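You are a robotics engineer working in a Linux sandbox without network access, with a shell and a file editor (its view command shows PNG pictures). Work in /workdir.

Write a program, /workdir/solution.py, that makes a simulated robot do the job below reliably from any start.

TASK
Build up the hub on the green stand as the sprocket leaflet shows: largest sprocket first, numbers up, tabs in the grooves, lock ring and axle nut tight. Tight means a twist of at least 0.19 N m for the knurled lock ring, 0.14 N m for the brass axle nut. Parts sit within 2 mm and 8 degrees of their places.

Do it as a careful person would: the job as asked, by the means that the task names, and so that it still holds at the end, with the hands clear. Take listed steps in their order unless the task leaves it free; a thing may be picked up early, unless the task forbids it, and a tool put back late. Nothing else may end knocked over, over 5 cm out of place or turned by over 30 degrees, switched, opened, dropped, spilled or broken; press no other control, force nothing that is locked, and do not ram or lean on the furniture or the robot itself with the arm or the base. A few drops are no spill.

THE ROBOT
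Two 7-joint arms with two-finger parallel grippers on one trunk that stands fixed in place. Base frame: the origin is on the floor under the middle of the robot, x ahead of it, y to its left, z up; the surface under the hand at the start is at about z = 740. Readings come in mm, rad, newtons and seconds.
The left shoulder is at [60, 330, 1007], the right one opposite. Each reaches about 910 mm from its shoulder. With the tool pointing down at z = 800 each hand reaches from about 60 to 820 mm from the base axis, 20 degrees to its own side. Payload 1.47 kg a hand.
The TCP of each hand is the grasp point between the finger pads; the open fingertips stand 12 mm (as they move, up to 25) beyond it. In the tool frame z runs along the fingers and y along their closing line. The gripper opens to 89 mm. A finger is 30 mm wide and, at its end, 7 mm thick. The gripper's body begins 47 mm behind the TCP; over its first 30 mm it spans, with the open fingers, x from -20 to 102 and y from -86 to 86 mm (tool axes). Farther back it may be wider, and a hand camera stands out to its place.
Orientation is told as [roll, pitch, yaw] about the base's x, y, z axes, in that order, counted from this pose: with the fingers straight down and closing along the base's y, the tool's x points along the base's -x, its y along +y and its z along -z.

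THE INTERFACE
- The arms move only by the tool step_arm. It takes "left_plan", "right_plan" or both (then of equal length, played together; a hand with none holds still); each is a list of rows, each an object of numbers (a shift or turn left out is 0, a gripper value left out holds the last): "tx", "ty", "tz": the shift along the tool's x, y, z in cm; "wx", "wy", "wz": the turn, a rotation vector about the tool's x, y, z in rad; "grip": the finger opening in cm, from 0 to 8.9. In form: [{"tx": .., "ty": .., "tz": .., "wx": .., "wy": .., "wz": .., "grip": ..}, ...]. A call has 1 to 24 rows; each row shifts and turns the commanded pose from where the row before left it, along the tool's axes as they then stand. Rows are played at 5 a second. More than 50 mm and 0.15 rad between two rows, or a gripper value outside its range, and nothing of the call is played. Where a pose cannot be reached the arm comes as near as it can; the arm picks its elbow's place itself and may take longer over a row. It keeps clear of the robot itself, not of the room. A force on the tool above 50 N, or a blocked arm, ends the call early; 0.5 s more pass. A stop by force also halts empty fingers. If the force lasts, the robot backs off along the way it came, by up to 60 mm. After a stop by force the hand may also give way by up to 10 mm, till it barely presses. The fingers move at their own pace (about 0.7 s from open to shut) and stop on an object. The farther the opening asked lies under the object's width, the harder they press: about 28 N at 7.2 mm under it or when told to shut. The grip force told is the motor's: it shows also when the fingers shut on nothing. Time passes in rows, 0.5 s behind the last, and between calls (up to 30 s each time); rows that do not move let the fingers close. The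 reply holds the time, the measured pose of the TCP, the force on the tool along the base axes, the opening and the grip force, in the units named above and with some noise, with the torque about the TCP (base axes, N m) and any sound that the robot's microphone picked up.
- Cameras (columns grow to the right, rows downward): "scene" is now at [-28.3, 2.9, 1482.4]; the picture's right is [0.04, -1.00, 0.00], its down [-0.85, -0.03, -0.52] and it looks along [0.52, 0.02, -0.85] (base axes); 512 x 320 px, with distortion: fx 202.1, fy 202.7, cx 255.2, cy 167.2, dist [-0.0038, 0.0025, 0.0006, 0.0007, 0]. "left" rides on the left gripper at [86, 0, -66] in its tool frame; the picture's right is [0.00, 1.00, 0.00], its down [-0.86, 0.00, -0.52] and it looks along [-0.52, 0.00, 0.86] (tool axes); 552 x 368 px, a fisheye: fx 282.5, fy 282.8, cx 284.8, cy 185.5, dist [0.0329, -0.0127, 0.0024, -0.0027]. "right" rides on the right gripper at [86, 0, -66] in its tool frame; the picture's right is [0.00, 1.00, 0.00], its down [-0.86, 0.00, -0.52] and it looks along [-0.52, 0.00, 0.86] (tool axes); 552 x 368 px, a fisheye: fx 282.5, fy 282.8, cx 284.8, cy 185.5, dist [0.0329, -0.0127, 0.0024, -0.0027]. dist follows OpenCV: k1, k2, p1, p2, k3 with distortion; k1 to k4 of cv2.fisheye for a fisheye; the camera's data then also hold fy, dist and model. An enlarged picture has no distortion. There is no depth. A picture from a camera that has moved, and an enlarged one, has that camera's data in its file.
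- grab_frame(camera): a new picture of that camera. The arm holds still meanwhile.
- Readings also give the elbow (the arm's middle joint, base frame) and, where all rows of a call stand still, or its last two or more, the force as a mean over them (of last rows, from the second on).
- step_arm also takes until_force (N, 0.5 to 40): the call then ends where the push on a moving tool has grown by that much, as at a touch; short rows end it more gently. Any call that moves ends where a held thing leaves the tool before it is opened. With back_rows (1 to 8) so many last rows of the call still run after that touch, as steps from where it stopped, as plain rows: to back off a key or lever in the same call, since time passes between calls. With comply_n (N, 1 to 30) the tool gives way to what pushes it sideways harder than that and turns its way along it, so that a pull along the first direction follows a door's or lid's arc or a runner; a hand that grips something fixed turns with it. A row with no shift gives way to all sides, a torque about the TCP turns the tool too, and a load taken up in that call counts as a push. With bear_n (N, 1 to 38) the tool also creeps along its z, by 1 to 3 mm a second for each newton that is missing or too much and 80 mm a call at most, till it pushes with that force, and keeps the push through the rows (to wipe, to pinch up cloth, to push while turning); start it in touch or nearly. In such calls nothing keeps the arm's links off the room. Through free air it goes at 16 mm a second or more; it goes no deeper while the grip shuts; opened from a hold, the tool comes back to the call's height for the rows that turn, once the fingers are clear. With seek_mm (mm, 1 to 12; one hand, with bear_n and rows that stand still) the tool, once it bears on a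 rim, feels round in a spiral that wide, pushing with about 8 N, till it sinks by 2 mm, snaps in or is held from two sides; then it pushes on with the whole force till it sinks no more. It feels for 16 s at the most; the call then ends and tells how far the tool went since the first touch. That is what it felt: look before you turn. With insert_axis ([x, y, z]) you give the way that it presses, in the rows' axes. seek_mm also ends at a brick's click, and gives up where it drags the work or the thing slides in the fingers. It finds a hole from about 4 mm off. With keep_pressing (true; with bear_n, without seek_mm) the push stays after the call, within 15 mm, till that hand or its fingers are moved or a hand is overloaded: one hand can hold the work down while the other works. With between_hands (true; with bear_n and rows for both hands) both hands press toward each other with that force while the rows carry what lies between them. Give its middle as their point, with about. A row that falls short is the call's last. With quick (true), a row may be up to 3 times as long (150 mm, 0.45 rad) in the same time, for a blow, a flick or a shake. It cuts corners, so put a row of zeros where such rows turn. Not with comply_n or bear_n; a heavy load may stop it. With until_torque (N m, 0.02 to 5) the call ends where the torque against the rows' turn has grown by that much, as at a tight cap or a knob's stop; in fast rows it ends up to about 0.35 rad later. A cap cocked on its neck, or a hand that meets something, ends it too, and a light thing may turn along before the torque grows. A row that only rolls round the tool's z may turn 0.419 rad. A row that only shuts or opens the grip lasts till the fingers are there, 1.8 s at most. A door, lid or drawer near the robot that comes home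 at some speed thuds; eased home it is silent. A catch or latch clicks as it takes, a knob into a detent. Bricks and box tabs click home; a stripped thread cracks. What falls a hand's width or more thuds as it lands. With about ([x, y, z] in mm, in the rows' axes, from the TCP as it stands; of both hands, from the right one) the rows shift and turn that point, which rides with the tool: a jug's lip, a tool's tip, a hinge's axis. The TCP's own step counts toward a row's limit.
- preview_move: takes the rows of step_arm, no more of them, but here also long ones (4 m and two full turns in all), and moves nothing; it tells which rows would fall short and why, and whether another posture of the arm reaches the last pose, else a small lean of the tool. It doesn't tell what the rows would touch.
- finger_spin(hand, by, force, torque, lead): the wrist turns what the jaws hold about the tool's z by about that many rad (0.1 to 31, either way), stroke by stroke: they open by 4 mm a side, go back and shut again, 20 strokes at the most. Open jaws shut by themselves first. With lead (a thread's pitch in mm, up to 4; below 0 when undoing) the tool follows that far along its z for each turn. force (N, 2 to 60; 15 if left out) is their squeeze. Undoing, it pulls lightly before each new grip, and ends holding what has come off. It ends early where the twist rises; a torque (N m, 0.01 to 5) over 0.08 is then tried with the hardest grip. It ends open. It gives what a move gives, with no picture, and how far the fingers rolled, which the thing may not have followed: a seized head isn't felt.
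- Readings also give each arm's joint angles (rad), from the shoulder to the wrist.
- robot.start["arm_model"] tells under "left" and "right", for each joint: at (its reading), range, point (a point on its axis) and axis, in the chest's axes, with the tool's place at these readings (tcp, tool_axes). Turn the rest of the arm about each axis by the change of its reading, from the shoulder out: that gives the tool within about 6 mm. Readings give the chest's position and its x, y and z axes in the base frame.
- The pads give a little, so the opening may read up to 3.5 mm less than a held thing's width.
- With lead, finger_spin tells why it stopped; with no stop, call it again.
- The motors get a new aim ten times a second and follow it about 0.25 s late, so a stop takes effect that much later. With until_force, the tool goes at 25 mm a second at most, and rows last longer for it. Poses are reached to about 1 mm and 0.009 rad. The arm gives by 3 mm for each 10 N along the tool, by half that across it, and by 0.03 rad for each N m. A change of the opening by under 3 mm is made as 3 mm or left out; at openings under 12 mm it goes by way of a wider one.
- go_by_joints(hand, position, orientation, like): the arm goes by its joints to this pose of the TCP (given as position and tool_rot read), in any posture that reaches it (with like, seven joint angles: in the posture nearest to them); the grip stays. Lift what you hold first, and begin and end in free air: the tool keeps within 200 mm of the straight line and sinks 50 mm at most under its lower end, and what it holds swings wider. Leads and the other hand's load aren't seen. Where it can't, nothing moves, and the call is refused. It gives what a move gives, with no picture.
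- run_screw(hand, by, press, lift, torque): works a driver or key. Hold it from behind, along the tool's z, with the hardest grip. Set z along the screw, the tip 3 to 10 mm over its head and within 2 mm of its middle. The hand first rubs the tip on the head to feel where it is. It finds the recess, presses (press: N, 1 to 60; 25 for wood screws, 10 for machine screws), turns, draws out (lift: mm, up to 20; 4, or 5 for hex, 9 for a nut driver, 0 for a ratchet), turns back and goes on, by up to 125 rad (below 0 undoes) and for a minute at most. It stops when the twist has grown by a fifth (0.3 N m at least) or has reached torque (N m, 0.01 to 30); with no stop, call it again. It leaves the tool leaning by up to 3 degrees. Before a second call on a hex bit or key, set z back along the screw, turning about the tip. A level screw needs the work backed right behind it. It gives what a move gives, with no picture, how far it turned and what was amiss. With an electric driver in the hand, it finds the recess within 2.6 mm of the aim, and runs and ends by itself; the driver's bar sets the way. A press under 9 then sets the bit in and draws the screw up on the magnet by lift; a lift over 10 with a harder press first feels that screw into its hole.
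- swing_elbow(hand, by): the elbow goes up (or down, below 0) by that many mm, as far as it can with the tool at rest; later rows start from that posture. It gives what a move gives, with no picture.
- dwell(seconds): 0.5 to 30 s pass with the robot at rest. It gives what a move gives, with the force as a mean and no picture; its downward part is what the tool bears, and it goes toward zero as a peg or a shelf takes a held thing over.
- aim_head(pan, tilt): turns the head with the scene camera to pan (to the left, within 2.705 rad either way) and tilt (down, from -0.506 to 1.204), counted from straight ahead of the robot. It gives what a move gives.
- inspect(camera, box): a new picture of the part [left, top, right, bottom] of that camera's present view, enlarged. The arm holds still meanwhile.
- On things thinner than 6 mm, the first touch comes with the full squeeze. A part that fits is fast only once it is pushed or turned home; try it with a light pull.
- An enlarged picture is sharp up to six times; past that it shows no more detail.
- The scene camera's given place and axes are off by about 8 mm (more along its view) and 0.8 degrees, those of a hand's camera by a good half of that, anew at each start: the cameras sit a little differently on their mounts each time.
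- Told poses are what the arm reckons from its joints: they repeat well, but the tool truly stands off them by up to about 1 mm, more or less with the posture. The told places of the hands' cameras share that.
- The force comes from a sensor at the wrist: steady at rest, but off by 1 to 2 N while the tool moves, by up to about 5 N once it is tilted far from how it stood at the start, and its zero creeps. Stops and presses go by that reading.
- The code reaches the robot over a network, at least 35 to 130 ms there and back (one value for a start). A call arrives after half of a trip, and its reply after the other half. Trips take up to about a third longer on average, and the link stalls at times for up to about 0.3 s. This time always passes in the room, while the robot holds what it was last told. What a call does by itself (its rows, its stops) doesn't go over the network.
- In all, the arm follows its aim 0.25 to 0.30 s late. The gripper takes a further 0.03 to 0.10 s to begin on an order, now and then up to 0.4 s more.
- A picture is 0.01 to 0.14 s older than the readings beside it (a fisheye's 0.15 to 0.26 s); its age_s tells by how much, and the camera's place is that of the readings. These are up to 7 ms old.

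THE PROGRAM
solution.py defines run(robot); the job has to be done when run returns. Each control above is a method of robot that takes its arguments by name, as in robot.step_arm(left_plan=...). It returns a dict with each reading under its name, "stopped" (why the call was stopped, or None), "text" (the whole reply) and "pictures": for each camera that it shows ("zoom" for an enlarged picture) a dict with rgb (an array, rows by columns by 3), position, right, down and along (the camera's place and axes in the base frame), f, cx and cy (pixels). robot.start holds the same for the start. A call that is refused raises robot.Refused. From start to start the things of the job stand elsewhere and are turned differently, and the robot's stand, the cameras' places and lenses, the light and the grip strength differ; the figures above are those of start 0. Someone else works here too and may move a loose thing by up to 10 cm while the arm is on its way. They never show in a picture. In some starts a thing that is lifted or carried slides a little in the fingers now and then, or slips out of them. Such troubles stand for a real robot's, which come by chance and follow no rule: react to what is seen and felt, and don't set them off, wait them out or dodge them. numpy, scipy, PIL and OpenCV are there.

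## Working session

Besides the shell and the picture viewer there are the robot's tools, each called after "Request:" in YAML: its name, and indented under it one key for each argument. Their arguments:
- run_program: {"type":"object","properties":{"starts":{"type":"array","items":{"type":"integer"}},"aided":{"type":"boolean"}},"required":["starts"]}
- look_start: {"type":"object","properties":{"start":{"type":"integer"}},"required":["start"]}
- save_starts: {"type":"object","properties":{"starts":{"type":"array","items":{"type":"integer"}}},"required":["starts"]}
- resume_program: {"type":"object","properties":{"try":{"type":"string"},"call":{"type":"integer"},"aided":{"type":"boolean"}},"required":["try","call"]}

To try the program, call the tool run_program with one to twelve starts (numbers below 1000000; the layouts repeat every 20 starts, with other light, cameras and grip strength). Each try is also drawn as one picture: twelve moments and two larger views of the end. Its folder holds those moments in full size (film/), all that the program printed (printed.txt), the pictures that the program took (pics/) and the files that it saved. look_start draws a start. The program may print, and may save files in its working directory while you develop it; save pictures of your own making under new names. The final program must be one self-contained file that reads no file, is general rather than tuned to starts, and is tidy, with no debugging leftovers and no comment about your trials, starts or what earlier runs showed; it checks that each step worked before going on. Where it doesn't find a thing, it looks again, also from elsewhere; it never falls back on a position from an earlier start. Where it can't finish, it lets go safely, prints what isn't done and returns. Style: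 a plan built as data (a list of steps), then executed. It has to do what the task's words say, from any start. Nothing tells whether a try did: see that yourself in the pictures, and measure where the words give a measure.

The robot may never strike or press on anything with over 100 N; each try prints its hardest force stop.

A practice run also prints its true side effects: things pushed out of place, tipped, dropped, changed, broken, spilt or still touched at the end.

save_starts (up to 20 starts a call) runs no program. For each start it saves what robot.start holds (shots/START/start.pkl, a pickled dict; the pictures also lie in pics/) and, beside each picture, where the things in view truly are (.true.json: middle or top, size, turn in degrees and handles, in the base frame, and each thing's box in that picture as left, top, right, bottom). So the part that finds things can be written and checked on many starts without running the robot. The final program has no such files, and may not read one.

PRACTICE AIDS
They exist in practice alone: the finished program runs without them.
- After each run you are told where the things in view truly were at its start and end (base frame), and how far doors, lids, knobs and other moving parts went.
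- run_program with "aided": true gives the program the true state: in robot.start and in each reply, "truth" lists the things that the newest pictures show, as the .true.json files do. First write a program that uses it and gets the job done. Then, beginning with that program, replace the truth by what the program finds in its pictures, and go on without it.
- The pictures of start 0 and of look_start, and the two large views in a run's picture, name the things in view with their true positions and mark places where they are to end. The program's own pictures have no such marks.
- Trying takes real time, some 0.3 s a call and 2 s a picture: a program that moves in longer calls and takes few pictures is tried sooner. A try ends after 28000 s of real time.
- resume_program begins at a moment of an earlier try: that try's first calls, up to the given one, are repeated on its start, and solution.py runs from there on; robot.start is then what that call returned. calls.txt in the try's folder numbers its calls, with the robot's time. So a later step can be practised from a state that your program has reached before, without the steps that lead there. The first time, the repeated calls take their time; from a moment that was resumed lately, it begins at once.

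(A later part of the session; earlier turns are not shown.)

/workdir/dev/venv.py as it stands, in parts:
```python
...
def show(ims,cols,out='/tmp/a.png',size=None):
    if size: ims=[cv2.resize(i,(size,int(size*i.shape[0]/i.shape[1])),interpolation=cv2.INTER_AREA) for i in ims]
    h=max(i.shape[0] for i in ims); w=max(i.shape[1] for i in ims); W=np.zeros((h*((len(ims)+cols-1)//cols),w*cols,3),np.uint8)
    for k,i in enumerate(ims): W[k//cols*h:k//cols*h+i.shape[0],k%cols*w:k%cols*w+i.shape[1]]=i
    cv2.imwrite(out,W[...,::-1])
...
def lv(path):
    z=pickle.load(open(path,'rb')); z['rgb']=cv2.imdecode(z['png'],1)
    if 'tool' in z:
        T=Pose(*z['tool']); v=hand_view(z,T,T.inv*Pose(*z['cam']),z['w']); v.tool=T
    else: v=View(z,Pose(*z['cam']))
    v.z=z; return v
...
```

```bash
cd /workdir && grep '\*' runs/026_start1/log.txt | cut -c1-170 | tail -42
```

```text
   * 15-tooth sprocket 0.88[   2. -154.] 0.40[-128.   -3.] 0.29[ -15. -248.] 0.27[-139.  220.]
   * 13-tooth sprocket 0.87[-125.   -3.] 0.42[ -12. -252.] 0.29[-120. -156.] 0.29[-103. -293.]
   * 19-tooth sprocket 0.78[ 104. -174.]
   * lock ring 0.78[ -22. -346.] 0.26[ 84. 159.]
   * 21-tooth sprocket 0.76[-80. 304.] 0.28[ 108. -174.]
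   * axle nut 0.76[-106. -361.] 0.27[228. 280.] 0.25[ 213. -182.] 0.25[229. 308.] 0.15[178.  42.]
   * 17-tooth sprocket 0.76[-43. 179.] 0.34[  -1. -154.] 0.32[-124.   -3.] 0.29[ -13. -251.]
   * 12-tooth sprocket 0.67[ -14. -251.] 0.29[-119. -155.] 0.29[-123.   -4.] 0.29[-116. -223.]
   * 24-tooth sprocket 0.53[  96. -306.]
   * sleeve 0.38[-119.  389.] 0.25[ 47. -49.] 0.21[185. 296.] 0.16[192. 240.] 0.15[184. 272.]
   * look spacer ring [251.7  281.93 762.02] -0.0 0.0 0.92
   * grasp left 1.57 0.0 [ 0.    0.   19.47] 12
   * again [251.79 281.47 763.08] 0.0 0.02 0.74 0.71
   * TROUBLE the left arm did not get there: out of reach
   * hub [385.34  60.22 875.52] -0.0 head error [ 4.66  1.78 -0.  ] [(array([384.44,  59.48, 875.51]), 0.003), (array([385.34,  60.22, 875.52]), -0.0)]
   * spacer ring 0.88[-120. -155.] 0.88[-103. -293.] 0.87[-132.  149.] 0.86[-139.  220.] 0.86[-128.  -85.] 0.86[-130.   80.] 0.86[-116. -224.]
   * 15-tooth sprocket 0.88[   2. -154.] 0.41[-128.   -3.] 0.29[ -15. -248.] 0.27[-131.   80.]
   * 13-tooth sprocket 0.87[-125.   -3.] 0.42[ -12. -252.] 0.29[-120. -156.] 0.29[-118. -224.]
   * lock ring 0.78[ -22. -346.] 0.26[ 84. 159.]
   * 19-tooth sprocket 0.78[ 104. -174.]
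   * 21-tooth sprocket 0.76[-80. 304.] 0.28[  99. -172.]
   * 17-tooth sprocket 0.75[-43. 179.] 0.33[  -1. -154.] 0.33[-124.   -3.] 0.29[ -15. -251.]
   * axle nut 0.75[-106. -361.] 0.27[228. 279.] 0.26[ 213. -182.] 0.25[230. 307.] 0.16[178.  42.]
   * 12-tooth sprocket 0.67[ -14. -251.] 0.29[-123.   -4.] 0.29[-119. -155.] 0.29[-116. -223.]
   * 24-tooth sprocket 0.53[  95. -306.]
   * sleeve 0.38[-118.  389.] 0.27[ 47. -49.] 0.21[185. 297.] 0.16[192. 240.]
   * look spacer ring [251.88 281.81 761.95] 0.0 0.0 0.9
   * grasp left 1.57 0.0 [ 0.    0.   19.47] 12
   * again [251.94 281.77 762.48] 0.0 0.01 0.78 0.87
   * TROUBLE the left arm did not get there: out of reach
   * hub [385.34  60.22 875.52] -0.0 head error [ 4.66  1.78 -0.  ] [(array([384.44,  59.48, 875.51]), 0.003), (array([385.34,  60.22, 875.52]), -0.0)]
   * spacer ring 0.88[-103. -293.] 0.88[-132.  149.] 0.88[-120. -155.] 0.87[-139.  219.] 0.86[-128.  -85.] 0.86[-130.   80.] 0.86[-116. -224.]
   * 15-tooth sprocket 0.88[   2. -154.] 0.41[-128.   -3.] 0.29[ -15. -248.] 0.27[-131.   80.]
   * 13-tooth sprocket 0.87[-125.   -3.] 0.42[ -12. -252.] 0.29[-103. -293.] 0.29[-120. -156.]
   * lock ring 0.78[ -22. -346.] 0.26[ 84. 159.]
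   * 19-tooth sprocket 0.78[ 104. -174.]
   * 17-tooth sprocket 0.76[-43. 179.] 0.33[   6. -154.] 0.33[-124.   -3.] 0.29[ -13. -251.]
   * axle nut 0.76[-106. -361.] 0.28[230. 280.] 0.25[ 213. -182.] 0.25[230. 308.] 0.15[178.  42.]
   * 21-tooth sprocket 0.76[-80. 304.] 0.28[  99. -172.]
   * 12-tooth sprocket 0.67[ -14. -251.] 0.29[-123.   -4.] 0.29[-130.   80.] 0.29[-119. -155.]
   * 24-tooth sprocket 0.53[  96. -306.]
   * sleeve 0.37[-119.  389.] 0.27[ 47. -49.] 0.22[185. 296.] 0.16[191. 243.] 0.16[185. 272.]
```

```bash
cd /workdir && grep -n -A14 'again \[394.21' runs/026_start0/log.txt | cut -c1-230; echo; grep -B8 -m1 -A3 TROUBLE runs/026_start1/log.txt | cut -c1-230
```

```text
332:   * again [394.21 140.69 763.64] 0.0 0.0 0.56 0.87
333-#267 t=420.1 step l n=3  p[393.3, 139.6, 792.9] r[0.005, 0.002, 1.48] F[0.0, 0.0, 0.3] T[0.0, 0.0, 0.0] w=78.7 gf=0.0 q7=-1.012  
334-#268 t=422.2 step l n=8 {'until_force': 3} p[393.9, 140.0, 778.1] r[0.005, 0.002, 1.48] F[-0.1, -0.2, -0.1] T[0.02, -0.01, 0.0] w=78.7 gf=0.2 q7=-0.927  
335-#269 t=423.6 step l n=3  p[394.1, 139.4, 778.6] r[0.0, 0.004, 1.48] F[0.2, 0.3, 0.6] T[-0.03, -0.03, 0.0] w=64.8 gf=0.2 q7=-0.923  
336-   * TROUBLE the fingers did not close on the 17-tooth sprocket as they should
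337-#270 t=424.9 step l n=3  p[394.1, 139.8, 778.6] r[0.0, 0.004, 1.48] F[-0.2, 0.2, 0.1] T[-0.03, -0.03, 0.0] w=78.7 gf=0.0 q7=-0.927  
338-#271 t=426.5 step l n=5  p[393.7, 139.9, 823.9] r[0.0, 0.004, 1.48] F[-0.4, 0.1, 0.1] T[0.0, -0.05, -0.01] w=78.7 gf=0.1 q7=-1.22  
339-#272 t=430.1 step l n=15  p[279.6, 479.7, 1020.8] r[0.0, 0.0, 1.569] F[0.2, 0.0, 0.3] T[0.0, 0.02, 0.0] w=78.7 gf=0.1 q7=-2.194  
340-#279 t=435.0 step r n=18  p[495.6, -45.3, 955.8] r[-0.009, 0.251, 3.047] F[0.5, 0.3, -0.1] T[-0.07, 0.07, 0.01] w=88.8 gf=0.1 q7=0.885  
341-   * hub [435.3  -39.78 875.32] 0.0 head error [-4.3  -1.22 -0.  ] [(array([434.47, -40.18, 875.7 ]), 0.003), (array([435.3 , -39.78, 875.32]), 0.003)]
342-   * spacer ring 0.89[-108. -297.] 0.88[-123. -156.] 0.86[-120. -226.]
343-   * 13-tooth sprocket 0.83[-127.   -1.] 0.45[ -15. -256.] 0.31[-124. -155.] 0.29[-107. -296.]
344-   * 15-tooth sprocket 0.79[   1. -157.] 0.39[-131.    0.] 0.29[ -18. -250.] 0.26[-125. -155.]
345-   * lock ring 0.71[ -25. -353.] 0.26[  93. -311.] 0.25[ 88. 165.]
346-   * 12-tooth sprocket 0.66[ -16. -255.] 0.29[-125.   -2.] 0.29[-122. -156.] 0.27[-108. -299.]

   * ===== 2 spacer ring
#84 t=139.6 step l n=16  p[247.2, 279.3, 846.6] r[-0.002, 0.002, 1.569] F[0.0, 0.2, -0.3] T[-0.03, 0.0, 0.0] w=67.5 gf=0.0 q7=-1.47  
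   * look spacer ring [251.84 281.83 762.08] -0.0 0.0 0.91
   * grasp left 1.57 0.0 [ 0.    0.   19.47] 12
#86 t=141.6 step l n=4  p[251.9, 281.5, 846.3] r[-0.002, 0.002, 1.569] F[0.1, -0.1, -0.1] T[0.01, 0.03, 0.0] w=47.6 gf=0.1 q7=-1.482  
#87 t=142.8 step l n=3  p[252.1, 281.6, 806.1] r[0.002, 0.002, 1.569] F[0.0, 0.2, -0.2] T[-0.03, 0.0, 0.0] w=47.6 gf=0.1 q7=-1.529  
   * again [251.71 282.16 761.39] -0.0 0.0 0.84 0.9
#89 t=143.7 step l n=3  p[252.2, 281.5, 803.3] r[0.002, 0.002, 1.569] F[0.0, 0.0, -0.4] T[-0.01, 0.02, 0.0] w=47.6 gf=0.0 q7=-1.569  
   * TROUBLE the left arm did not get there: out of reach
#90 t=145.1 step l n=3  p[252.2, 281.6, 803.3] r[0.002, 0.002, 1.569] F[0.1, 0.1, -0.2] T[-0.01, 0.01, 0.0] w=61.6 gf=0.0 q7=-1.569  
#91 t=146.6 step l n=5  p[252.2, 281.8, 848.5] r[0.002, 0.002, 1.569] F[-0.1, 0.1, -0.3] T[0.0, -0.01, 0.0] w=61.6 gf=0.0 q7=-1.559  
#92 t=149.4 step l n=11  p[280.0, 480.2, 1020.4] r[0.002, 0.002, 1.568] F[0.2, 0.1, -0.3] T[-0.01, 0.04, -0.01] w=61.6 gf=0.1 q7=-2.002  
```

```bash
cd /workdir && for s in 2 3; do echo START $s; grep '\*' runs/026_start$s/log.txt | grep -E '=====|hub \[[ -]*[0-9]\.|peck|down|seat|TROUBLE|spun' | cut -c6-120 | awk '/=====/{printf "\n%s\n",$0; next} /TROUBLE|seat/{print; next} {printf "%s | ",$0}' ; done
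```

```text
START 2

===== 0 spoke guard
hub [ 0.14 -0.08 -0.  ] 0.97 | hub [ 0.04 -0.   -0.  ] 0.94 | peck [0 0] False [ 0.2  -0.04 -6.86] | down [  0.2   -0.34 -38.46] -37.6 | seat spoke guard -0.94 0.43 0.06 0.88 free [ 0.1  -0.62 -0.93] 0.22 0.89

===== 1 28-tooth sprocket
hub [ 0.24  0.31 -0.  ] 0.98 | hub [ 0.19  0.42 -0.  ] 0.96 | peck [0 0] False [ 0.14  0.12 -6.49] | down [  0.08   0.14 -31.69] -35.6 | seat 28-tooth sprocket -1.4 0.73 0.41 0.86 free [ 0.01 -0.06 -1.4 ] 0.59 0.86

===== 2 spacer ring
hub [ 0.32  0.29 -0.  ] 0.83 | hub [ 0.3  -0.04 -0.  ] 0.75 | peck [0 0] True [-0.04  0.8  -6.59] | down [-0.04  0.8  -6.59] -33.6 | seat spacer ring -0.23 0.39 -0.0 0.18 free [-0.2   0.12 -1.85] 0.65 0.24

===== 3 24-tooth sprocket
hub [-0.14  0.11 -0.  ] 0.94 | hub [-0.18  0.31 -0.  ] 0.95 | peck [0 0] True [ 0.33  0.12 -1.25] | peck [-0.34 -0.61] False [-0.25  0.06 -7.04] | down [  0.05   0.06 -30.74] -30.6 | seat 24-tooth sprocket -0.89 1.8 0.21 0.6 free [-0.04 -0.26 -1.32] 0.87 0.64

===== 4 spacer ring
hub [ 0.14  0.51 -0.  ] 0.82 | hub [ 0.34 -0.11 -0.  ] 0.74 | peck [0 0] False [ 0.03  0.63 -8.33] | down [ -0.37   0.46 -26.23] -28.6 | seat spacer ring 0.23 0.98 0.01 0.73 free [-0.33  0.85 -0.76] 0.25 0.85

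===== 5 21-tooth sprocket
hub [-0.07 -0.25  0.  ] 0.86 | hub [ 0.23 -0.96  0.  ] 0.85 | peck [0 0] False [-0.16  0.19 -5.81] | down [-0.11 -2.15 -7.38] -25.6 | seat 21-tooth sprocket 1.29 1.07 0.43 0.51 free [0.05 0.78 0.37] 0.52 0.55

===== 6 spacer ring
hub [ 0.   -0.09 -0.  ] 0.8 | hub [ 0.26 -0.56 -0.  ] 0.72 | peck [0 0] True [ 0.01  0.21 -5.53] | down [-0.09  0.81 -6.73] -23.6 | seat spacer ring 8.43 0.3 0.0 0.22 free [-0.25  0.82  8.13] 0.81 0.24

===== 7 19-tooth sprocket
hub [ 0.07 -0.04 -0.  ] 0.89 | hub [-0.02  0.6  -0.  ] 0.79 | peck [0 0] True [0.28 0.13 5.62] | peck [ 0.06 -0.7 ] True [0.48 0.26 5.62] | peck [-0.06  0.7 ] True [0.18 2.23 5.02] | peck [ 0.63 -0.3 ] True [-0.22  0.86  5.82] | peck [-0.63  0.3 ] True [-0.62  1.56  5.52] | peck [0.58 0.4 ] True [0.98 2.06 4.82] | peck [-0.58 -0.4 ] True [-0.62  1.16  5.52] | peck [ 0.12 -1.4 ] True [ 0.47 -0.44  2.22] | peck [-0.12  1.4 ] True [0.82 0.1  3.22] | peck [ 1.27 -0.6 ] True [1.01 0.03 3.02] | peck [-1.27  0.6 ] True [-0.58  2.    3.62] | peck [1.15 0.8 ] True [1.24 1.9  2.12] | peck [-1.15 -0.8 ] True [-0.92  1.17  3.22] | TROUBLE the 19-tooth sprocket does not go onto the hub
hub [ 0.08  0.27 -0.  ] 0.88 | hub [-0.05  0.6  -0.  ] 0.79 | peck [0 0] True [0.02 0.1  1.12] | peck [ 0.06 -0.7 ] True [-0.05  0.01 -1.18] | peck [-0.06  0.7 ] True [0.45 0.31 0.12] | peck [ 0.63 -0.3 ] True [ 0.02  0.   -0.88] | peck [-0.63  0.3 ] True [-0.15  0.01 -0.18] | peck [0.57 0.4 ] True [ 0.95  0.61 -0.18] | peck [-0.57 -0.4 ] True [ 0.12 -0.6  -2.58] | down [-0.35 -0.69 -2.78] -20.6 | seat 19-tooth sprocket 2.84 0.3 -120.24 0.2 free [-0.31  0.74  2.77] 0.39 0.2

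===== 8 spacer ring
hub [-0.34  0.11  0.  ] 0.87 | hub [-0.09  0.89 -0.  ] 0.7 | peck [0 0] True [-0.4   1.25 -0.07] | peck [-0.  -0.7] True [-0.2  -0.85 -2.07] | down [-0.   -0.35 -1.57] -18.6 | seat spacer ring 1.32 1.08 0.01 0.53 free [-0.1  -0.71  0.54] 1.02 0.6

===== 9 17-tooth sprocket
hub [-0.07  0.2  -0.  ] 0.89 | hub [ 0.16 -0.39 -0.  ] 0.83 | peck [0 0] True [-1.33 -0.47  2.43] | peck [0.07 0.7 ] True [-0.    0.23  0.13] | peck [-0.07 -0.7 ] True [-0.44 -0.98 -2.27] | down [-0.46 -1.08 -2.47] -15.6 | seat 17-tooth sprocket 8.1 1.83 0.22 0.25 free [-0.3   0.9   7.72] 2.63 0.27

===== 10 spacer ring
hub [-0.24 -0.02 -0.  ] 0.69 | TROUBLE the spacer ring met the axle
hub [-0.05  0.39 -0.  ] 0.68 | hub [-0.11  0.71 -0.  ] 0.67 | peck [0 0] True [-0.32  0.38 14.48] | peck [ 0.  -0.7] True [-0.42  0.38 14.58] | peck [-0.   0.7] True [-0.52  1.38 14.28] | peck [ 0.61 -0.35] True [-0.02  0.28 14.38] | peck [-0.61  0.35] True [-1.12  1.38 14.48] | peck [0.61 0.35] True [ 0.18  1.28 -0.22] | peck [-0.61 -0.35] True [-1.12  0.58 -0.22] | peck [ 0.  -1.4] False [-0.32 -0.92 -7.32] | down [ -0.32  -0.72 -11.82] -13.6 | seat spacer ring 0.41 1.27 -0.0 0.74 free [-0.07 -0.46  0.13] 1.37 0.75

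===== 11 15-tooth sprocket
hub [-0.13  0.27 -0.  ] 0.85 | hub [-0.39  0.66 -0.  ] 0.8 | peck [0 0] True [-0.49 -0.03 -0.14] | peck [ 0.47 -0.51] True [-0.29  0.07  0.16] | peck [-0.47  0.51] True [-0.    0.28  0.16] | peck [0.68 0.15] True [ 0.98  0.84 -0.04] | peck [-0.68 -0.15] True [-1.01 -0.02 -0.14] | peck [0.21 0.67] True [ 0.18  0.44 -0.04] | peck [-0.21 -0.67] True [-0.61  0.18 -0.14] | peck [ 0.95 -1.03] True [ 0.5  -0.23 -1.94] | peck [-0.95  1.03] True [ 0.55 -0.18 -1.44] | peck [1.37 0.31] True [ 1.39 -0.17 -1.04] | peck [-1.37 -0.31] True [ 0.86 -0.25 -2.24] | down [ 0.86 -0.25 -2.24] -10.6 | seat 15-tooth sprocket -0.25 0.73 0.06 0.66 free [ 0.93 -0.23 -1.26] 0.14 0.79

===== 12 spacer ring
hub [-0.21  0.21 -0.  ] 0.86 | hub [-0.14  0.76 -0.  ] 0.72 | peck [0 0] True [ 2.05 -0.49 -0.1 ] | peck [ 0.  -0.7] True [ 2.25 -1.59  0.1 ] | peck [-0.   0.7] True [ 2.55 -0.09 -0.2 ] | peck [ 0.61 -0.35] True [ 2.75 -0.83  0.08] | peck [-0.61  0.35] True [ 0.93 -1.07 -1.22] | peck [0.61 0.35] True [ 2.43 -1.23 -0.22] | peck [-0.61 -0.35] True [ 0.41 -0.97 -2.32] | down [ 0.55 -1.03 -5.52] -8.6 | seat spacer ring 0.28 0.6 -0.01 0.62 free [ 0.51 -0.47  0.08] 1.07 0.71

===== 13 13-tooth sprocket
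hub [-0.23  0.63 -0.  ] 0.85 | hub [-0.67  0.82 -0.  ] 0.74 | peck [0 0] True [ 1.59 -1.3  -3.82] | down [ 1.59 -1.3  -3.82] -5.6 | seat 13-tooth sprocket -0.08 0.97 0.07 0.62 free [ 0.58 -0.83 -1.17] 0.18 0.83

===== 14 spacer ring
hub [ 0.19  0.25 -0.  ] 0.82 | hub [-0.01  1.12 -0.  ] 0.64 | peck [0 0] True [ 1.8  -0.96  0.02] | peck [ 0.  -0.7] True [ 2.   -1.86 -0.18] | peck [-0.   0.7] True [ 2.11 -0.56  0.02] | peck [ 0.61 -0.35] True [ 2.48 -1.36 -0.08] | peck [-0.61  0.35] True [ 1.3  -1.16 -0.88] | peck [0.61 0.35] True [ 2.1  -1.06 -0.08] | peck [-0.61 -0.35] True [ 1.   -1.66 -0.88] | peck [ 0.  -1.4] True [ 2.01 -3.06 -0.18] | peck [-0.   1.4] True [ 2.16 -0.16 -0.08] | peck [ 1.21 -0.7 ] True [ 3.3  -2.06 -0.28] | peck [-1.21  0.7 ] True [ 0.8  -0.46 -0.88] | peck [1.21 0.7 ] True [ 2.8  -0.46 -0.18] | peck [-1.21 -0.7 ] True [ 0.7  -1.76 -0.88] | TROUBLE the spacer ring does not go onto the hub
hub [ 0.17  0.22 -0.  ] 0.72 | hub [-0.24  0.52 -0.  ] 0.74 | peck [0 0] False [ 0.6  -1.   -3.44] | down [ 0.6  -1.   -3.44] -3.6 | seat spacer ring -0.37 1.39 0.0 0.55 free [ 0.58 -0.89 -1.82] 0.03 0.76

===== 15 12-tooth sprocket
TROUBLE the 12-tooth sprocket is not seen in the fingers
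TROUBLE the fingers did not close on the 12-tooth sprocket as they should
TROUBLE the fingers did not close on the 12-tooth sprocket as they should
START 3

===== 0 spoke guard
hub [-0.07 -0.03 -0.  ] 0.94 | hub [-0.31 -0.15 -0.  ] 0.93 | peck [0 0] False [ 0.08  0.25 -6.68] | down [  0.16   0.01 -38.48] -37.6 | seat spoke guard -1.45 0.36 -0.11 0.83 free [ 0.18  0.08 -1.44] 0.25 0.86

===== 1 28-tooth sprocket
hub [ 0.    0.35 -0.  ] 0.95 | hub [-0.05  0.16 -0.  ] 0.93 | peck [0 0] False [ 0.07  0.08 -7.17] | down [  0.39  -0.3  -31.87] -35.6 | seat 28-tooth sprocket -1.51 0.33 0.16 0.81 free [-0.08 -0.37 -1.48] 0.42 0.84

===== 2 spacer ring
hub [-0.23 -0.29 -0.  ] 0.77 | hub [-0.15 -1.07 -0.  ] 0.68 | peck [0 0] True [-0.1   1.15 -3.06] | down [  0.25   1.05 -13.16] -33.6 | seat spacer ring 0.63 0.5 -0.01 0.68 free [ 0.07  1.21 -0.75] 0.55 0.79

===== 3 24-tooth sprocket
hub [ 0.07 -0.66 -0.  ] 0.97 | hub [-0.17 -0.77 -0.  ] 0.96 | peck [0 0] True [ 0.77 -0.11 -0.95] | peck [-0.34 -0.61] True [-0.02 -1.06 -1.14] | peck [0.34 0.61] True [ 0.66  0.8  -0.95] | peck [ 0.36 -0.6 ] True [ 1.26 -0.   -1.15] | peck [-0.36  0.6 ] True [-0.04  1.2  -1.05] | peck [0.7  0.01] True [ 1.16  0.3  -0.95] | peck [-0.7  -0.01] False [-0.14  0.3  -6.75] | down [  0.11   0.32 -30.94] -30.6 | seat 24-tooth sprocket -1.55 1.74 0.03 0.62 free [-0.06  0.17 -1.64] 0.27 0.69

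===== 4 spacer ring
hub [-0.13 -0.35 -0.  ] 0.75 | hub [ 0.04 -1.08 -0.  ] 0.7 | peck [0 0] True [ 2.84  0.41 -0.69] | peck [-0.   0.7] True [ 2.44  1.31 -0.59] | peck [ 0.  -0.7] True [ 2.24  0.15 -0.89] | peck [-0.61  0.35] True [ 2.14  0.75 -0.89] | peck [ 0.61 -0.35] True [ 3.14  0.95 -0.79] | peck [-0.61 -0.35] True [ 1.24  0.95 -1.09] | peck [0.61 0.35] True [ 3.24  1.65 -0.69] | peck [-0.   1.4] True [ 3.04  2.75 -1.09] | peck [ 0.  -1.4] True [ 2.64 -0.15 -0.99] | peck [-1.21  0.7 ] True [ 0.54  1.55 -2.79] | down [ 0.72  1.35 -2.49] -28.6 | seat spacer ring -0.08 0.02 -0.0 0.14 free [-0.35  0.85 -2.  ] 0.56 0.2

===== 5 21-tooth sprocket
hub [-0.1  -1.38  0.  ] 0.66 | hub [-0.1  -1.98 -0.  ] 0.79 | peck [0 0] True [1.17 1.38 2.85] | peck [-0.   0.7] True [2.35 1.49 3.98] | peck [ 0.  -0.7] True [ 2.15 -0.01  3.28] | peck [-0.61  0.35] True [2.35 1.39 4.58] | peck [ 0.61 -0.35] True [2.82 0.98 4.45] | peck [-0.61 -0.35] True [2.02 0.68 3.85] | peck [0.61 0.35] True [2.85 0.85 4.3 ] | peck [-0.   1.4] True [2.37 1.02 5.43] | peck [ 0.  -1.4] True [2.23 0.14 3.58] | peck [-1.21  0.7 ] True [2.4  0.26 4.42] | peck [ 1.21 -0.7 ] True [ 2.59 -0.46  3.88] | peck [-1.21 -0.7 ] True [ 2.55 -0.12  3.26] | peck [1.21 0.7 ] True [ 2.95 -0.28  3.53] | TROUBLE the 21-tooth sprocket does not go onto the hub
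TROUBLE the 21-tooth sprocket is not seen in the fingers
hub [ 0.49 -0.54  0.  ] 0.63 | hub [ 0.17 -1.31  0.  ] 0.85 | peck [0 0] True [ 1.44 -1.68 -4.46] | down [ 1.39 -1.81 -4.61] -25.6 | seat 21-tooth sprocket 5.21 1.09 0.46 0.17 free [-0.45 -0.69  5.56] 1.59 0.17

===== 6 spacer ring
hub [-0.16  0.02 -0.  ] 0.79 | hub [ 0.01 -1.15 -0.  ] 0.56 | peck [0 0] True [ 2.1  -0.94 -0.62] | peck [-0.   0.7] True [ 2.   -0.34 -0.72] | peck [ 0.  -0.7] True [ 1.44 -1.34 -0.83] | peck [-0.61  0.35] True [ 1.14 -0.74 -0.93] | peck [ 0.61 -0.35] True [ 2.44 -0.64 -0.73] | peck [-0.61 -0.35] True [ 1.54 -1.24 -0.93] | peck [0.61 0.35] True [ 2.24 -0.94 -0.83] | peck [-0.   1.4] True [ 1.94  0.26 -1.03] | peck [ 0.  -1.4] True [ 1.7  -1.29 -1.02] | peck [-1.21  0.7 ] True [ 0.84 -0.44 -1.33] | peck [ 1.21 -0.7 ] True [ 2.89 -0.43 -1.41] | peck [-1.21 -0.7 ] True [ 0.94 -1.27 -1.42] | peck [1.21 0.7 ] True [ 3.24 -0.22 -0.83] | TROUBLE the spacer ring does not go onto the hub
TROUBLE the fingers did not close on the spacer ring as they should
hub [ 0.32  0.2  -0.  ] 0.89 | hub [ 0.32  0.88 -0.  ] 0.64 | peck [0 0] True [ 1.03  0.56 -0.54] | peck [-0.  -0.7] True [ 1.33 -0.04 -0.74] | peck [0.  0.7] True [ 1.03  0.71 -0.74] | peck [ 0.61 -0.35] True [ 1.53 -0.04 -0.74] | peck [-0.61  0.35] True [ 0.33  0.86 -0.54] | peck [0.61 0.35] True [ 1.23  0.96 -0.84] | peck [-0.61 -0.35] True [ 0.13 -0.54 -1.24] | peck [-0.  -1.4] False [ 0.22 -1.24 -7.24] | down [  0.02  -1.24 -23.14] -23.6 | seat spacer ring -0.21 0.88 -0.0 0.76 free [-0.02 -0.57 -0.15] 1.05 0.77

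===== 7 19-tooth sprocket
hub [ 0.33  0.23 -0.  ] 0.92 | hub [ 0.31  1.19 -0.  ] 0.76 | peck [0 0] True [0.86 0.11 1.94] | peck [-0.06 -0.7 ] True [ 0.46 -0.09  1.94] | peck [0.06 0.7 ] True [1.06 0.71 2.14] | peck [ 0.57 -0.4 ] True [0.76 0.41 1.84] | peck [-0.57  0.4 ] True [0.77 0.21 1.74] | peck [0.63 0.3 ] True [1.06 0.51 1.74] | peck [-0.63 -0.3 ] True [0.78 0.31 1.64] | peck [-0.12 -1.39] True [ 0.55 -0.59  2.14] | peck [0.12 1.39] True [1.05 1.51 2.44] | peck [ 1.15 -0.8 ] True [0.95 0.11 2.04] | peck [-1.15  0.8 ] True [0.05 1.11 1.14] | peck [1.27 0.59] True [1.25 1.81 1.04] | peck [-1.27 -0.59] True [-0.04  0.71  1.54] | TROUBLE the 19-tooth sprocket does not go onto the hub
hub [ 0.39  0.3  -0.  ] 0.9 | hub [ 0.49  0.94 -0.  ] 0.81 | peck [0 0] True [1.12 0.75 7.85] | peck [-0.06 -0.7 ] True [ 0.62 -0.34 -0.65] | peck [0.06 0.7 ] True [ 0.77 -0.05  1.35] | peck [ 0.57 -0.4 ] True [ 1.07  0.03 -0.65] | peck [-0.57  0.4 ] True [ 0.89 -0.07 -0.55] | peck [0.63 0.3 ] True [ 0.79 -0.07  0.45] | peck [-0.63 -0.3 ] True [ 0.27 -0.27 -0.65] | peck [-0.12 -1.4 ] False [-0.04 -1.88 -6.75] | down [ -0.31  -1.65 -20.35] -20.6 | seat 19-tooth sprocket 0.02 1.61 0.17 0.64 free [-0.05 -1.72 -1.34] 0.21 0.86

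===== 8 spacer ring
hub [ 0.21  0.27 -0.  ] 0.89 | hub [ 0.5   0.81 -0.  ] 0.66 | peck [0 0] True [ 0.47  0.32 -0.8 ] | peck [-0.01 -0.7 ] True [ 0.22 -0.93 -2.3 ] | down [ 0.27 -0.78 -2.2 ] -18.6 | seat spacer ring 1.75 0.5 0.0 0.61 free [-0.31 -0.12  2.18] 0.74 0.62

===== 9 17-tooth sprocket
TROUBLE the 17-tooth sprocket is not seen in the fingers
hub [ 0.53  0.25 -0.  ] 0.81 | hub [ 0.66 -0.45 -0.  ] 0.85 | peck [0 0] True [ 2.89 -0.91  8.73] | peck [0.14 0.69] True [2.79 0.09 8.23] | peck [-0.14 -0.69] True [ 2.49 -0.71  8.23] | peck [-0.53  0.46] True [ 2.09 -0.71  7.93] | peck [ 0.53 -0.46] True [ 3.49 -1.6   9.73] | peck [-0.66 -0.22] True [ 2.39 -1.11  8.13] | peck [0.66 0.22] True [ 2.89 -0.71  8.33] | peck [0.27 1.37] True [3.49 0.3  7.93] | peck [-0.27 -1.37] True [ 2.7  -1.07  8.84] | peck [-1.05  0.92] True [2.69 0.09 8.13] | peck [ 1.05 -0.92] True [ 4.89 -1.9   9.93] | peck [-1.33 -0.45] True [ 2.39 -1.01  8.13] | peck [1.33 0.45] True [ 4.79 -0.7   9.43] | TROUBLE the 17-tooth sprocket does not go onto the hub
TROUBLE the fingers did not close on the 17-tooth sprocket as they should
```

```bash
cd /workdir && awk '/===== 3 /,/===== 5 /' runs/026_start3/log.txt | cut -c1-200 | sed 's/gf=//; s/q7=.* \(the\|a \)/ STOP /' | cut -c1-175 | head -90
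```

```text
   * ===== 3 24-tooth sprocket
#100 t=172.4 step l n=17  p[279.8, 479.8, 1020.3] r[-0.002, -0.002, 1.576] F[-0.6, -0.1, 0.3] T[0.01, -0.09, 0.02] w=47.5 0.1 q7=-1.199  
#101 t=176.8 step r n=16  p[575.3, -349.1, 846.4] r[-0.002, 0.785, -2.096] F[0.0, 0.2, 0.2] T[-0.06, 0.05, -0.03] w=72.9 0.0 q7=-2.286  
   * look 24-tooth sprocket [ 574.99 -339.26  762.79] 0.0 0.01 0.88
   * grasp right -2.09 0.0 [-10.05  -0.    18.06] 12
#103 t=179.5 step r n=4  p[570.9, -344.4, 846.8] r[-0.007, 0.792, -2.099] F[0.4, 0.1, 0.1] T[-0.03, 0.09, 0.0] w=52.8 0.0 q7=-2.29  
#104 t=180.8 step r n=3  p[571.2, -343.8, 806.7] r[-0.007, 0.792, -2.099] F[0.6, 0.1, 0.2] T[-0.04, 0.11, 0.03] w=52.8 0.0 q7=-2.379  
   * again [ 575.1  -339.46  762.81] 0.0 0.01 0.85 0.87
#106 t=182.4 step r n=3  p[571.6, -344.0, 795.6] r[-0.004, 0.784, -2.096] F[0.2, 0.1, 0.0] T[-0.01, 0.06, 0.0] w=52.8 0.1 q7=-2.398  
#107 t=184.7 step r n=8 {'until_force': 3} p[571.5, -343.8, 782.4] r[-0.004, 0.784, -2.096] F[0.3, 0.2, 0.1] T[-0.03, 0.08, 0.0] w=52.8 0.0 q7=-2.426  
#108 t=186.2 step r n=3  p[571.5, -344.1, 783.2] r[0.002, 0.786, -2.093] F[-0.5, 0.5, 2.6] T[-0.07, 0.04, 0.0] w=46.5 27.1 q7=-2.431  
#109 t=187.9 step r n=5 {'until_force': 12} p[571.5, -343.5, 792.5] r[-0.002, 0.785, -2.094] F[0.2, 0.2, -0.7] T[-0.02, 0.06, -0.01] w=46.5 27.1 q7=-2.41  
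#110 t=189.4 step r n=4  p[572.1, -344.2, 846.7] r[-0.002, 0.785, -2.094] F[0.3, 0.3, -0.8] T[-0.03, 0.07, -0.01] w=46.5 26.9 q7=-2.285  
#111 t=192.7 step r n=13  p[482.4, -43.5, 941.8] r[-0.006, 0.785, -2.098] F[0.2, 0.1, -0.7] T[-0.03, 0.07, 0.0] w=46.5 26.8 q7=-1.653  
   * held [-0.08 -0.07 -0.23] [-0.1   0.25  0.67] 0.89
   * hub [ 0.07 -0.66 -0.  ] 0.97
#113 t=194.2 step r n=3  p[482.2, -44.5, 941.6] r[0.003, 0.782, -2.088] F[0.2, 0.2, -0.3] T[-0.06, 0.07, -0.02] w=46.5 27.1 q7=-1.655  
#114 t=196.1 step r n=6 {'until_force': 4} p[482.4, -43.9, 912.7] r[0.003, 0.782, -2.088] F[0.4, 0.3, -0.6] T[-0.04, 0.09, 0.0] w=46.5 27.2 q7=-1.852  
#115 t=197.4 step r n=3  p[482.2, -43.8, 912.8] r[0.003, 0.782, -2.088] F[0.4, 0.3, -0.6] T[-0.04, 0.09, 0.0] w=46.5 27.0 q7=-1.85  
   * held [-0.08 -0.01  0.06] [-0.08 -0.1  -0.06] 0.87
   * hub [-0.17 -0.77 -0.  ] 0.96
#117 t=198.9 step r n=3  p[482.2, -43.9, 912.8] r[0.003, 0.782, -2.088] F[0.4, 0.4, -0.6] T[-0.06, 0.09, 0.0] w=46.5 26.9 q7=-1.85  
#118 t=202.2 step r n=14 {'until_force': 4} p[482.3, -44.2, 897.7] r[0.003, 0.782, -2.088] F[0.4, 0.1, 0.1] T[-0.04, 0.08, -0.01] w=46.5 27.6  STOP  force on 
   * peck [0 0] True [ 0.77 -0.11 -0.95]
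#119 t=203.7 step r n=4  p[481.2, -44.1, 899.5] r[0.003, 0.782, -2.088] F[0.2, 0.2, -0.8] T[-0.02, 0.06, -0.01] w=46.5 27.6 q7=-1.934  
#120 t=205.4 step r n=6 {'until_force': 4} p[481.5, -45.2, 897.5] r[0.003, 0.784, -2.087] F[-0.1, 0.0, 0.2] T[-0.01, 0.05, -0.02] w=46.5 27.6  STOP  force on th
   * peck [-0.34 -0.61] True [-0.02 -1.06 -1.14]
#121 t=206.8 step r n=4  p[482.5, -43.3, 899.3] r[0.003, 0.782, -2.087] F[0.2, 0.1, -0.5] T[-0.03, 0.08, 0.01] w=46.5 27.0 q7=-1.934  
#122 t=208.4 step r n=6 {'until_force': 4} p[482.2, -43.3, 897.7] r[0.003, 0.782, -2.087] F[0.0, -0.2, 0.3] T[-0.02, 0.06, -0.01] w=46.5 27.2  STOP  force on t
   * peck [0.34 0.61] True [ 0.66  0.8  -0.95]
#123 t=209.9 step r n=4  p[482.3, -44.4, 899.7] r[0.003, 0.782, -2.087] F[0.4, 0.1, -0.5] T[-0.04, 0.09, 0.01] w=46.5 27.1 q7=-1.934  
#124 t=211.4 step r n=6 {'until_force': 4} p[482.8, -44.1, 897.5] r[0.003, 0.782, -2.087] F[0.3, -0.1, 0.3] T[-0.05, 0.1, 0.01] w=46.5 27.8  STOP 
   * peck [ 0.36 -0.6 ] True [ 1.26 -0.   -1.15]
#125 t=212.9 step r n=4  p[481.5, -43.0, 899.6] r[0.003, 0.782, -2.087] F[0.3, -0.1, -0.3] T[-0.03, 0.09, 0.01] w=46.5 27.2 q7=-1.934  
#126 t=214.6 step r n=6 {'until_force': 4} p[481.5, -42.9, 897.6] r[0.003, 0.782, -2.086] F[0.3, -0.1, 0.3] T[-0.03, 0.09, 0.02] w=46.5 27.1  STOP  force on th
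   * peck [-0.36  0.6 ] True [-0.04  1.2  -1.05]
#127 t=216.1 step r n=4  p[482.6, -44.2, 899.6] r[0.003, 0.782, -2.087] F[0.3, 0.1, -0.6] T[-0.02, 0.09, 0.01] w=46.5 27.1 q7=-1.932  
#128 t=217.4 step r n=6 {'until_force': 4} p[482.7, -43.8, 897.7] r[0.003, 0.782, -2.087] F[0.2, 0.0, 0.3] T[-0.04, 0.09, -0.01] w=46.5 27.7  STOP  force on th
   * peck [0.7  0.01] True [ 1.16  0.3  -0.95]
#129 t=218.9 step r n=4  p[481.3, -43.9, 899.5] r[0.003, 0.782, -2.087] F[0.3, 0.0, -0.6] T[-0.01, 0.09, 0.0] w=46.5 27.3 q7=-1.934  
#130 t=220.8 step r n=6 {'until_force': 4} p[481.4, -43.8, 891.9] r[0.003, 0.782, -2.087] F[0.3, 0.1, -0.2] T[-0.07, 0.1, 0.0] w=46.5 27.2 q7=-1.979  
   * peck [-0.7  -0.01] False [-0.14  0.3  -6.75]
#131 t=224.1 step r n=13 {'until_force': 4} p[481.6, -43.8, 867.7] r[0.005, 0.784, -2.086] F[0.8, -0.1, 0.1] T[-0.02, 0.08, 0.04] w=46.5 27.2 q7=-2.114  
   * down [  0.11   0.32 -30.94] -30.6
#132 t=225.6 step r n=3  p[481.1, -43.8, 867.2] r[0.005, 0.784, -2.086] F[0.2, 0.0, 0.1] T[-0.02, 0.08, 0.0] w=52.8 0.0 q7=-2.117  
#133 t=227.2 step r n=5  p[481.0, -44.1, 911.9] r[0.005, 0.784, -2.086] F[0.4, 0.1, 0.2] T[-0.04, 0.09, 0.01] w=52.5 0.1 q7=-1.861  
   * seat 24-tooth sprocket -1.55 1.74 0.03 0.62 free [-0.06  0.17 -1.64] 0.27 0.69
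   * ===== 4 spacer ring
#135 t=231.9 step r n=15  p[279.9, -480.3, 1019.6] r[0.0, 0.005, -1.574] F[-0.4, -0.6, -0.2] T[0.09, -0.05, 0.0] w=52.5 0.0 q7=-1.723  
#136 t=235.8 step l n=15  p[356.2, 113.5, 847.0] r[-0.002, 0.0, 1.574] F[-0.5, -0.2, 0.1] T[0.01, -0.08, 0.01] w=67.7 0.1 q7=-0.642  
   * look spacer ring [357.85 112.27 762.05] -0.0 0.0 0.9
   * grasp left 1.57 0.0 [ 0.    0.   19.47] 12
#138 t=238.0 step l n=4  p[359.9, 112.2, 846.5] r[-0.002, 0.0, 1.574] F[-0.4, 0.2, -0.1] T[-0.05, -0.06, 0.01] w=47.5 0.0 q7=-0.658  
#139 t=239.5 step l n=3  p[359.5, 112.6, 806.2] r[0.0, 0.0, 1.574] F[-0.2, 0.3, -0.6] T[-0.06, -0.04, 0.0] w=47.5 0.2 q7=-0.841  
   * again [358.05 112.74 760.73] -0.0 0.01 0.72 0.76
#141 t=241.1 step l n=3  p[359.5, 113.3, 794.1] r[0.0, 0.0, 1.574] F[-0.3, 0.1, -0.3] T[-0.04, -0.05, 0.01] w=47.5 0.1 q7=-1.002  
#142 t=243.1 step l n=7 {'until_force': 3} p[359.7, 112.7, 780.0] r[0.0, 0.0, 1.574] F[-0.6, -0.2, 0.3] T[0.01, -0.07, 0.01] w=47.5 0.1 q7=-1.162  
#143 t=244.6 step l n=3  p[359.4, 112.9, 779.8] r[0.005, 0.0, 1.573] F[-3.5, -0.1, 1.4] T[-0.04, 0.01, 0.0] w=41.6 27.3 q7=-1.168  
#144 t=246.3 step l n=5 {'until_force': 12} p[360.2, 113.9, 790.5] r[0.0, 0.0, 1.576] F[-0.2, 0.7, 0.2] T[-0.09, -0.04, 0.0] w=41.6 27.5 q7=-1.063  
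#145 t=247.8 step l n=4  p[359.8, 113.0, 845.5] r[0.0, 0.0, 1.574] F[-0.4, 0.5, -0.2] T[-0.09, -0.05, 0.01] w=41.6 27.7 q7=-0.644  
#146 t=250.7 step l n=11  p[488.6, -39.4, 940.6] r[0.002, 0.0, 1.574] F[-0.3, 0.7, -0.4] T[-0.12, -0.04, 0.01] w=41.6 27.3 q7=-1.173  
   * held [ 0.57 -1.18 -1.25] [-0.1 -0.   0. ] 0.83
   * hub [-0.13 -0.35 -0.  ] 0.75
#148 t=252.2 step l n=3  p[487.2, -39.2, 939.2] r[0.002, -0.002, 1.574] F[0.0, 0.3, 0.0] T[-0.05, -0.01, 0.0] w=41.6 27.6 q7=-1.173  
#149 t=254.1 step l n=6 {'until_force': 4} p[487.7, -38.8, 910.9] r[0.002, -0.002, 1.574] F[-0.5, 0.4, -0.3] T[-0.07, -0.08, 0.02] w=41.6 27.4 q7=-1.196  
#150 t=255.4 step l n=3  p[487.7, -38.8, 910.9] r[0.002, -0.002, 1.574] F[-0.5, 0.4, -0.3] T[-0.07, -0.07, 0.01] w=41.6 27.6 q7=-1.196  
   * held [ 0.04 -0.02 -0.01] [0.05 0.13 0.  ] 0.78
   * hub [ 0.04 -1.08 -0.  ] 0.7
#152 t=256.9 step l n=3  p[487.6, -39.9, 910.8] r[0.002, -0.002, 1.574] F[-0.5, 0.4, -0.2] T[-0.07, -0.07, 0.01] w=41.6 27.1 q7=-1.196  
#153 t=260.2 step l n=14 {'until_force': 4} p[488.0, -40.1, 896.2] r[0.002, 0.0, 1.574] F[-0.3, 0.3, 0.2] T[-0.08, -0.05, 0.01] w=41.6 27.5  STOP 
   * peck [0 0] True [ 2.84  0.41 -0.69]
#154 t=261.6 step l n=4  p[487.5, -39.0, 897.7] r[0.002, -0.002, 1.574] F[-0.6, 0.4, -0.1] T[-0.08, -0.09, 0.01] w=41.6 27.0 q7=-1.208  
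#155 t=263.2 step l n=6 {'until_force': 4} p[487.6, -39.2, 896.3] r[0.002, 0.0, 1.574] F[-0.5, 0.4, 0.0] T[-0.07, -0.08, 0.01] w=41.6 27.5  STOP  to
   * peck [-0.   0.7] True [ 2.44  1.31 -0.59]
#156 t=264.7 step l n=4  p[487.6, -40.3, 898.2] r[0.002, 0.0, 1.574] F[-0.2, 0.3, 0.1] T[-0.05, -0.02, 0.01] w=41.6 27.2 q7=-1.208  
#157 t=266.2 step l n=6 {'until_force': 4} p[487.4, -40.4, 896.0] r[0.002, -0.002, 1.574] F[-0.6, 0.1, 0.1] T[-0.01, -0.09, 0.01] w=41.6 27.2  STOP 
   * peck [ 0.  -0.7] True [ 2.24  0.15 -0.89]
#158 t=267.7 step l n=4  p[487.5, -39.5, 897.9] r[0.002, 0.0, 1.574] F[-0.3, 0.5, 0.2] T[-0.08, -0.04, 0.01] w=41.6 27.8 q7=-1.21  
#159 t=269.4 step l n=6 {'until_force': 4} p[487.3, -39.8, 896.0] r[0.002, -0.002, 1.574] F[-0.4, 0.3, 0.3] T[-0.05, -0.05, 0.02] w=41.6 27.0  STOP  force on th
   * peck [-0.61  0.35] True [ 2.14  0.75 -0.89]
#160 t=271.0 step l n=4  p[488.3, -39.5, 898.0] r[0.002, -0.002, 1.574] F[-1.2, 0.5, -0.1] T[-0.02, -0.05, 0.0] w=41.6 27.0 q7=-1.211  
#161 t=272.6 step l n=6 {'until_force': 4} p[488.3, -39.6, 896.1] r[0.002, -0.002, 1.574] F[-0.5, 0.4, 0.4] T[-0.08, -0.05, 0.01] w=41.6 27.1  STOP  force on th
   * peck [ 0.61 -0.35] True [ 3.14  0.95 -0.79]
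#162 t=274.1 step l n=4  p[486.7, -39.9, 898.3] r[0.002, 0.0, 1.574] F[-0.6, 0.2, 0.0] T[-0.05, -0.08, 0.01] w=41.6 27.9 q7=-1.21  
#163 t=275.7 step l n=6 {'until_force': 4} p[486.4, -39.6, 895.8] r[0.002, -0.002, 1.574] F[-0.3, 0.0, -0.4] T[-0.01, -0.05, 0.01] w=41.6 27.3  STOP  force on t
   * peck [-0.61 -0.35] True [ 1.24  0.95 -1.09]
#164 t=277.2 step l n=4  p[488.5, -38.9, 897.8] r[0.002, -0.002, 1.574] F[-0.6, 0.5, 0.1] T[-0.07, 0.0, 0.0] w=41.6 27.2 q7=-1.215  
#165 t=278.8 step l n=6 {'until_force': 4} p[488.4, -38.9, 896.2] r[0.002, -0.002, 1.574] F[-0.3, 0.5, 0.5] T[-0.07, 0.01, 0.0] w=41.6 27.4  STOP  
   * peck [0.61 0.35] True [ 3.24  1.65 -0.69]
#166 t=280.2 step l n=4  p[487.7, -37.3, 897.7] r[0.002, 0.0, 1.574] F[-0.1, 0.6, 0.0] T[-0.1, -0.01, 0.01] w=41.6 27.9 q7=-1.216  
```

```bash
cd /workdir && awk '/===== 6 /,/===== 7 /' runs/026_start0/log.txt | sed 's/gf=//; s/q7=.* \(the\|a \)/ STOP /' | cut -c1-175 | tail -16; awk '/===== 2 /,/===== 3 /' runs/026_start2/log.txt | sed 's/gf=//; s/q7=.* \(the\|a \)/ STOP /' | cut -c1-175 | tail -12;  grep -m1 'force on' runs/026_start0/calls.txt | cut -c1-400; ls runs/026_start0 | tr '\n' ' '
```

```text
   * held [ 0.57  0.28 -0.05] [-0.2  -0.12  0.  ] 0.85
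   * hub [ 0.03 -0.85 -0.  ] 0.8
#190 t=301.4 step l n=3  p[434.8, -41.2, 940.2] r[-0.007, -0.002, 1.573] F[0.1, 0.2, 0.2] T[-0.02, 0.02, -0.01] w=41.6 26.9 q7=-0.485  
#191 t=303.1 step l n=6 {'until_force': 4} p[434.4, -41.0, 911.4] r[-0.007, -0.002, 1.573] F[-0.1, 0.0, 0.7] T[0.01, -0.02, 0.01] w=41.6 27.6 q7=-0.459  
#192 t=304.3 step l n=3  p[434.6, -40.8, 911.5] r[-0.007, -0.002, 1.573] F[0.0, 0.3, 0.4] T[-0.04, 0.0, 0.0] w=41.6 27.6 q7=-0.461  
   * held [ 0.01 -0.02  0.01] [-0.08  0.06 -0.  ] 0.81
   * hub [ 0.14 -0.87 -0.  ] 0.72
#194 t=305.6 step l n=3  p[434.6, -40.8, 911.5] r[-0.007, -0.002, 1.573] F[-0.1, 0.4, 0.3] T[-0.06, -0.01, 0.0] w=41.6 27.3 q7=-0.461  
#195 t=309.1 step l n=14 {'until_force': 4} p[434.8, -40.5, 893.2] r[-0.005, -0.005, 1.573] F[0.0, 0.2, 0.3] T[-0.02, -0.01, -0.01] w=41.6 27.3  STOP  commanded pose now l 
   * peck [0 0] True [ 0.21  0.55 -4.92]
#196 t=310.1 step l n=10 {'until_force': 4} p[434.9, -40.8, 892.9] r[-0.005, -0.005, 1.573] F[-0.2, 0.3, 0.4] T[-0.05, -0.03, 0.0] w=41.6 27.2  STOP  commanded pose now li 
   * down [ 0.31  0.25 -5.22] -23.6
#197 t=311.5 step l n=3  p[434.9, -40.8, 892.9] r[-0.005, -0.005, 1.573] F[-0.1, 0.2, 0.5] T[-0.03, -0.01, -0.01] w=47.7 0.1 q7=-0.442  
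#198 t=313.0 step l n=5  p[434.8, -41.3, 938.3] r[-0.007, -0.004, 1.571] F[-0.1, 0.5, 0.3] T[-0.07, -0.01, -0.01] w=47.7 0.0 q7=-0.49  
   * seat spacer ring 4.63 0.04 0.0 0.23 free [-0.65  0.57  4.71] 0.03 0.22
   * ===== 7 19-tooth sprocket
#106 t=173.0 step l n=3  p[435.3, 9.4, 913.2] r[-0.002, 0.002, 1.571] F[0.1, 0.0, -0.9] T[0.0, 0.03, 0.0] w=41.5 21.6 q7=-0.693  
   * held [ 0.02  0.   -0.04] [-0.06  0.04 -0.  ] 0.87
   * hub [ 0.3  -0.04 -0.  ] 0.75
#108 t=174.2 step l n=3  p[435.3, 9.4, 913.1] r[-0.002, 0.0, 1.571] F[0.0, 0.1, -0.9] T[-0.01, 0.01, -0.01] w=41.5 22.2 q7=-0.693  
#109 t=178.1 step l n=14 {'until_force': 4} p[435.4, 9.6, 892.8] r[-0.002, 0.0, 1.571] F[0.3, 0.7, -0.5] T[-0.04, 0.04, 0.01] w=41.5 21.8  STOP  commanded pose now l 
   * peck [0 0] True [-0.04  0.8  -6.59]
#110 t=179.1 step l n=15 {'until_force': 4} p[435.4, 9.6, 892.8] r[-0.002, 0.0, 1.571] F[0.4, 0.5, -0.8] T[-0.04, 0.04, 0.01] w=41.5 22.3  STOP  commanded pose now li 
   * down [-0.04  0.8  -6.59] -33.6
#111 t=180.5 step l n=3  p[435.3, 8.5, 892.7] r[-0.002, 0.0, 1.571] F[0.1, 0.3, -0.8] T[-0.05, 0.03, 0.01] w=47.5 0.1 q7=-0.66  
#112 t=182.1 step l n=5  p[435.4, 8.9, 937.6] r[-0.002, 0.0, 1.571] F[0.4, 0.0, -0.9] T[-0.01, 0.08, 0.0] w=47.5 0.1 q7=-0.728  
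   * seat spacer ring -0.23 0.39 -0.0 0.18 free [-0.2   0.12 -1.85] 0.65 0.24
   * ===== 3 24-tooth sprocket
calls.txt film film.png h003.pkl h004.pkl h005.pkl h006.pkl h007.pkl h008.pkl h009.pkl h273.pkl h274.pkl h275.pkl h276.pkl h277.pkl h278.pkl h293.pkl h294.pkl h295.pkl h296.pkl h297.pkl h298.pkl h306.pkl h307.pkl h308.pkl h309.pkl h310.pkl h311.pkl log.txt pics printed.txt solution.py v018.pkl v020.pkl v030.pkl v032.pkl v035.pkl v038.pkl v045.pkl v049.pkl v055.pkl v057.pkl v060.pkl v067.pkl v071.pkl v077.pkl v079.pkl v082.pkl v089.pkl v093.pkl v099.pkl v102.pkl v105.pkl v112.pkl v116.pkl v122.pkl v125.pkl v128.pkl v135.pkl v139.pkl v147.pkl v149.pkl v152.pkl v159.pkl v163.pkl v177.pkl v179.pkl v182.pkl v189.pkl v193.pkl v199.pkl v202.pkl v205.pkl v212.pkl v216.pkl v236.pkl v238.pkl v241.pkl v248.pkl v252.pkl v260.pkl v263.pkl v266.pkl v280.pkl v283.pkl v286.pkl v300.pkl v302.pkl v313.pkl 
```

```bash
cd /workdir && grep -h -o 'q7=[-0-9.]* [a-zA-Z].*' runs/026_start*/log.txt | cut -d' ' -f2- | sed 's/[0-9.]\+/N/g' | sort | uniq -c; sed -n 195,197p runs/026_start0/calls.txt | cut -c1-600; grep -rh -m1 'commanded pose now' runs/0[01]*/printed.txt runs/0*/log.txt 2>/dev/null | awk '{print length, $0}' | sort -n | tail -1 | cut -c1-900
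```

```text
     21 stopped in row N (left hand): the force on the tool changed by as much as was asked; the commanded pose now l 
     65 stopped in row N (left hand): the force on the tool changed by as much as was asked; the commanded pose now li 
     17 stopped in row N (right hand): the force on the tool changed by as much as was asked; the commanded pose now  
    106 stopped in row N (right hand): the force on the tool changed by as much as was asked; the commanded pose now l 
195 309.1 s step_arm
196 310.1 s step_arm
197 311.5 s step_arm
306 touch left t=10.9 cmd[440.   200.   759.22] p[440.  200.  773.4] rot[-0.002 -0.002  2.618] F[-0.6  0.2  0.4] T[-0.02 -0.05  0.  ] w=0.0 gf=22.4 stopped in row 11 (left hand): the force on the tool changed by as much as was asked; the commanded pose now lies on the row's line, as far along as the tool got 
```

```bash
cd /workdir && cat > /tmp/v.py <<'E'
exec(open('/workdir/dev/venv.py').read())
ims=[lv(f).rgb for f in ('runs/026_start0/v193.pkl','runs/026_start0/v199.pkl','runs/026_start0/v212.pkl','runs/026_start2/v113.pkl','runs/026_start0/v266.pkl','runs/026_start0/v286.pkl')]
show(ims,3,size=480)
E
python3 /tmp/v.py
```

```text
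(no output)
```

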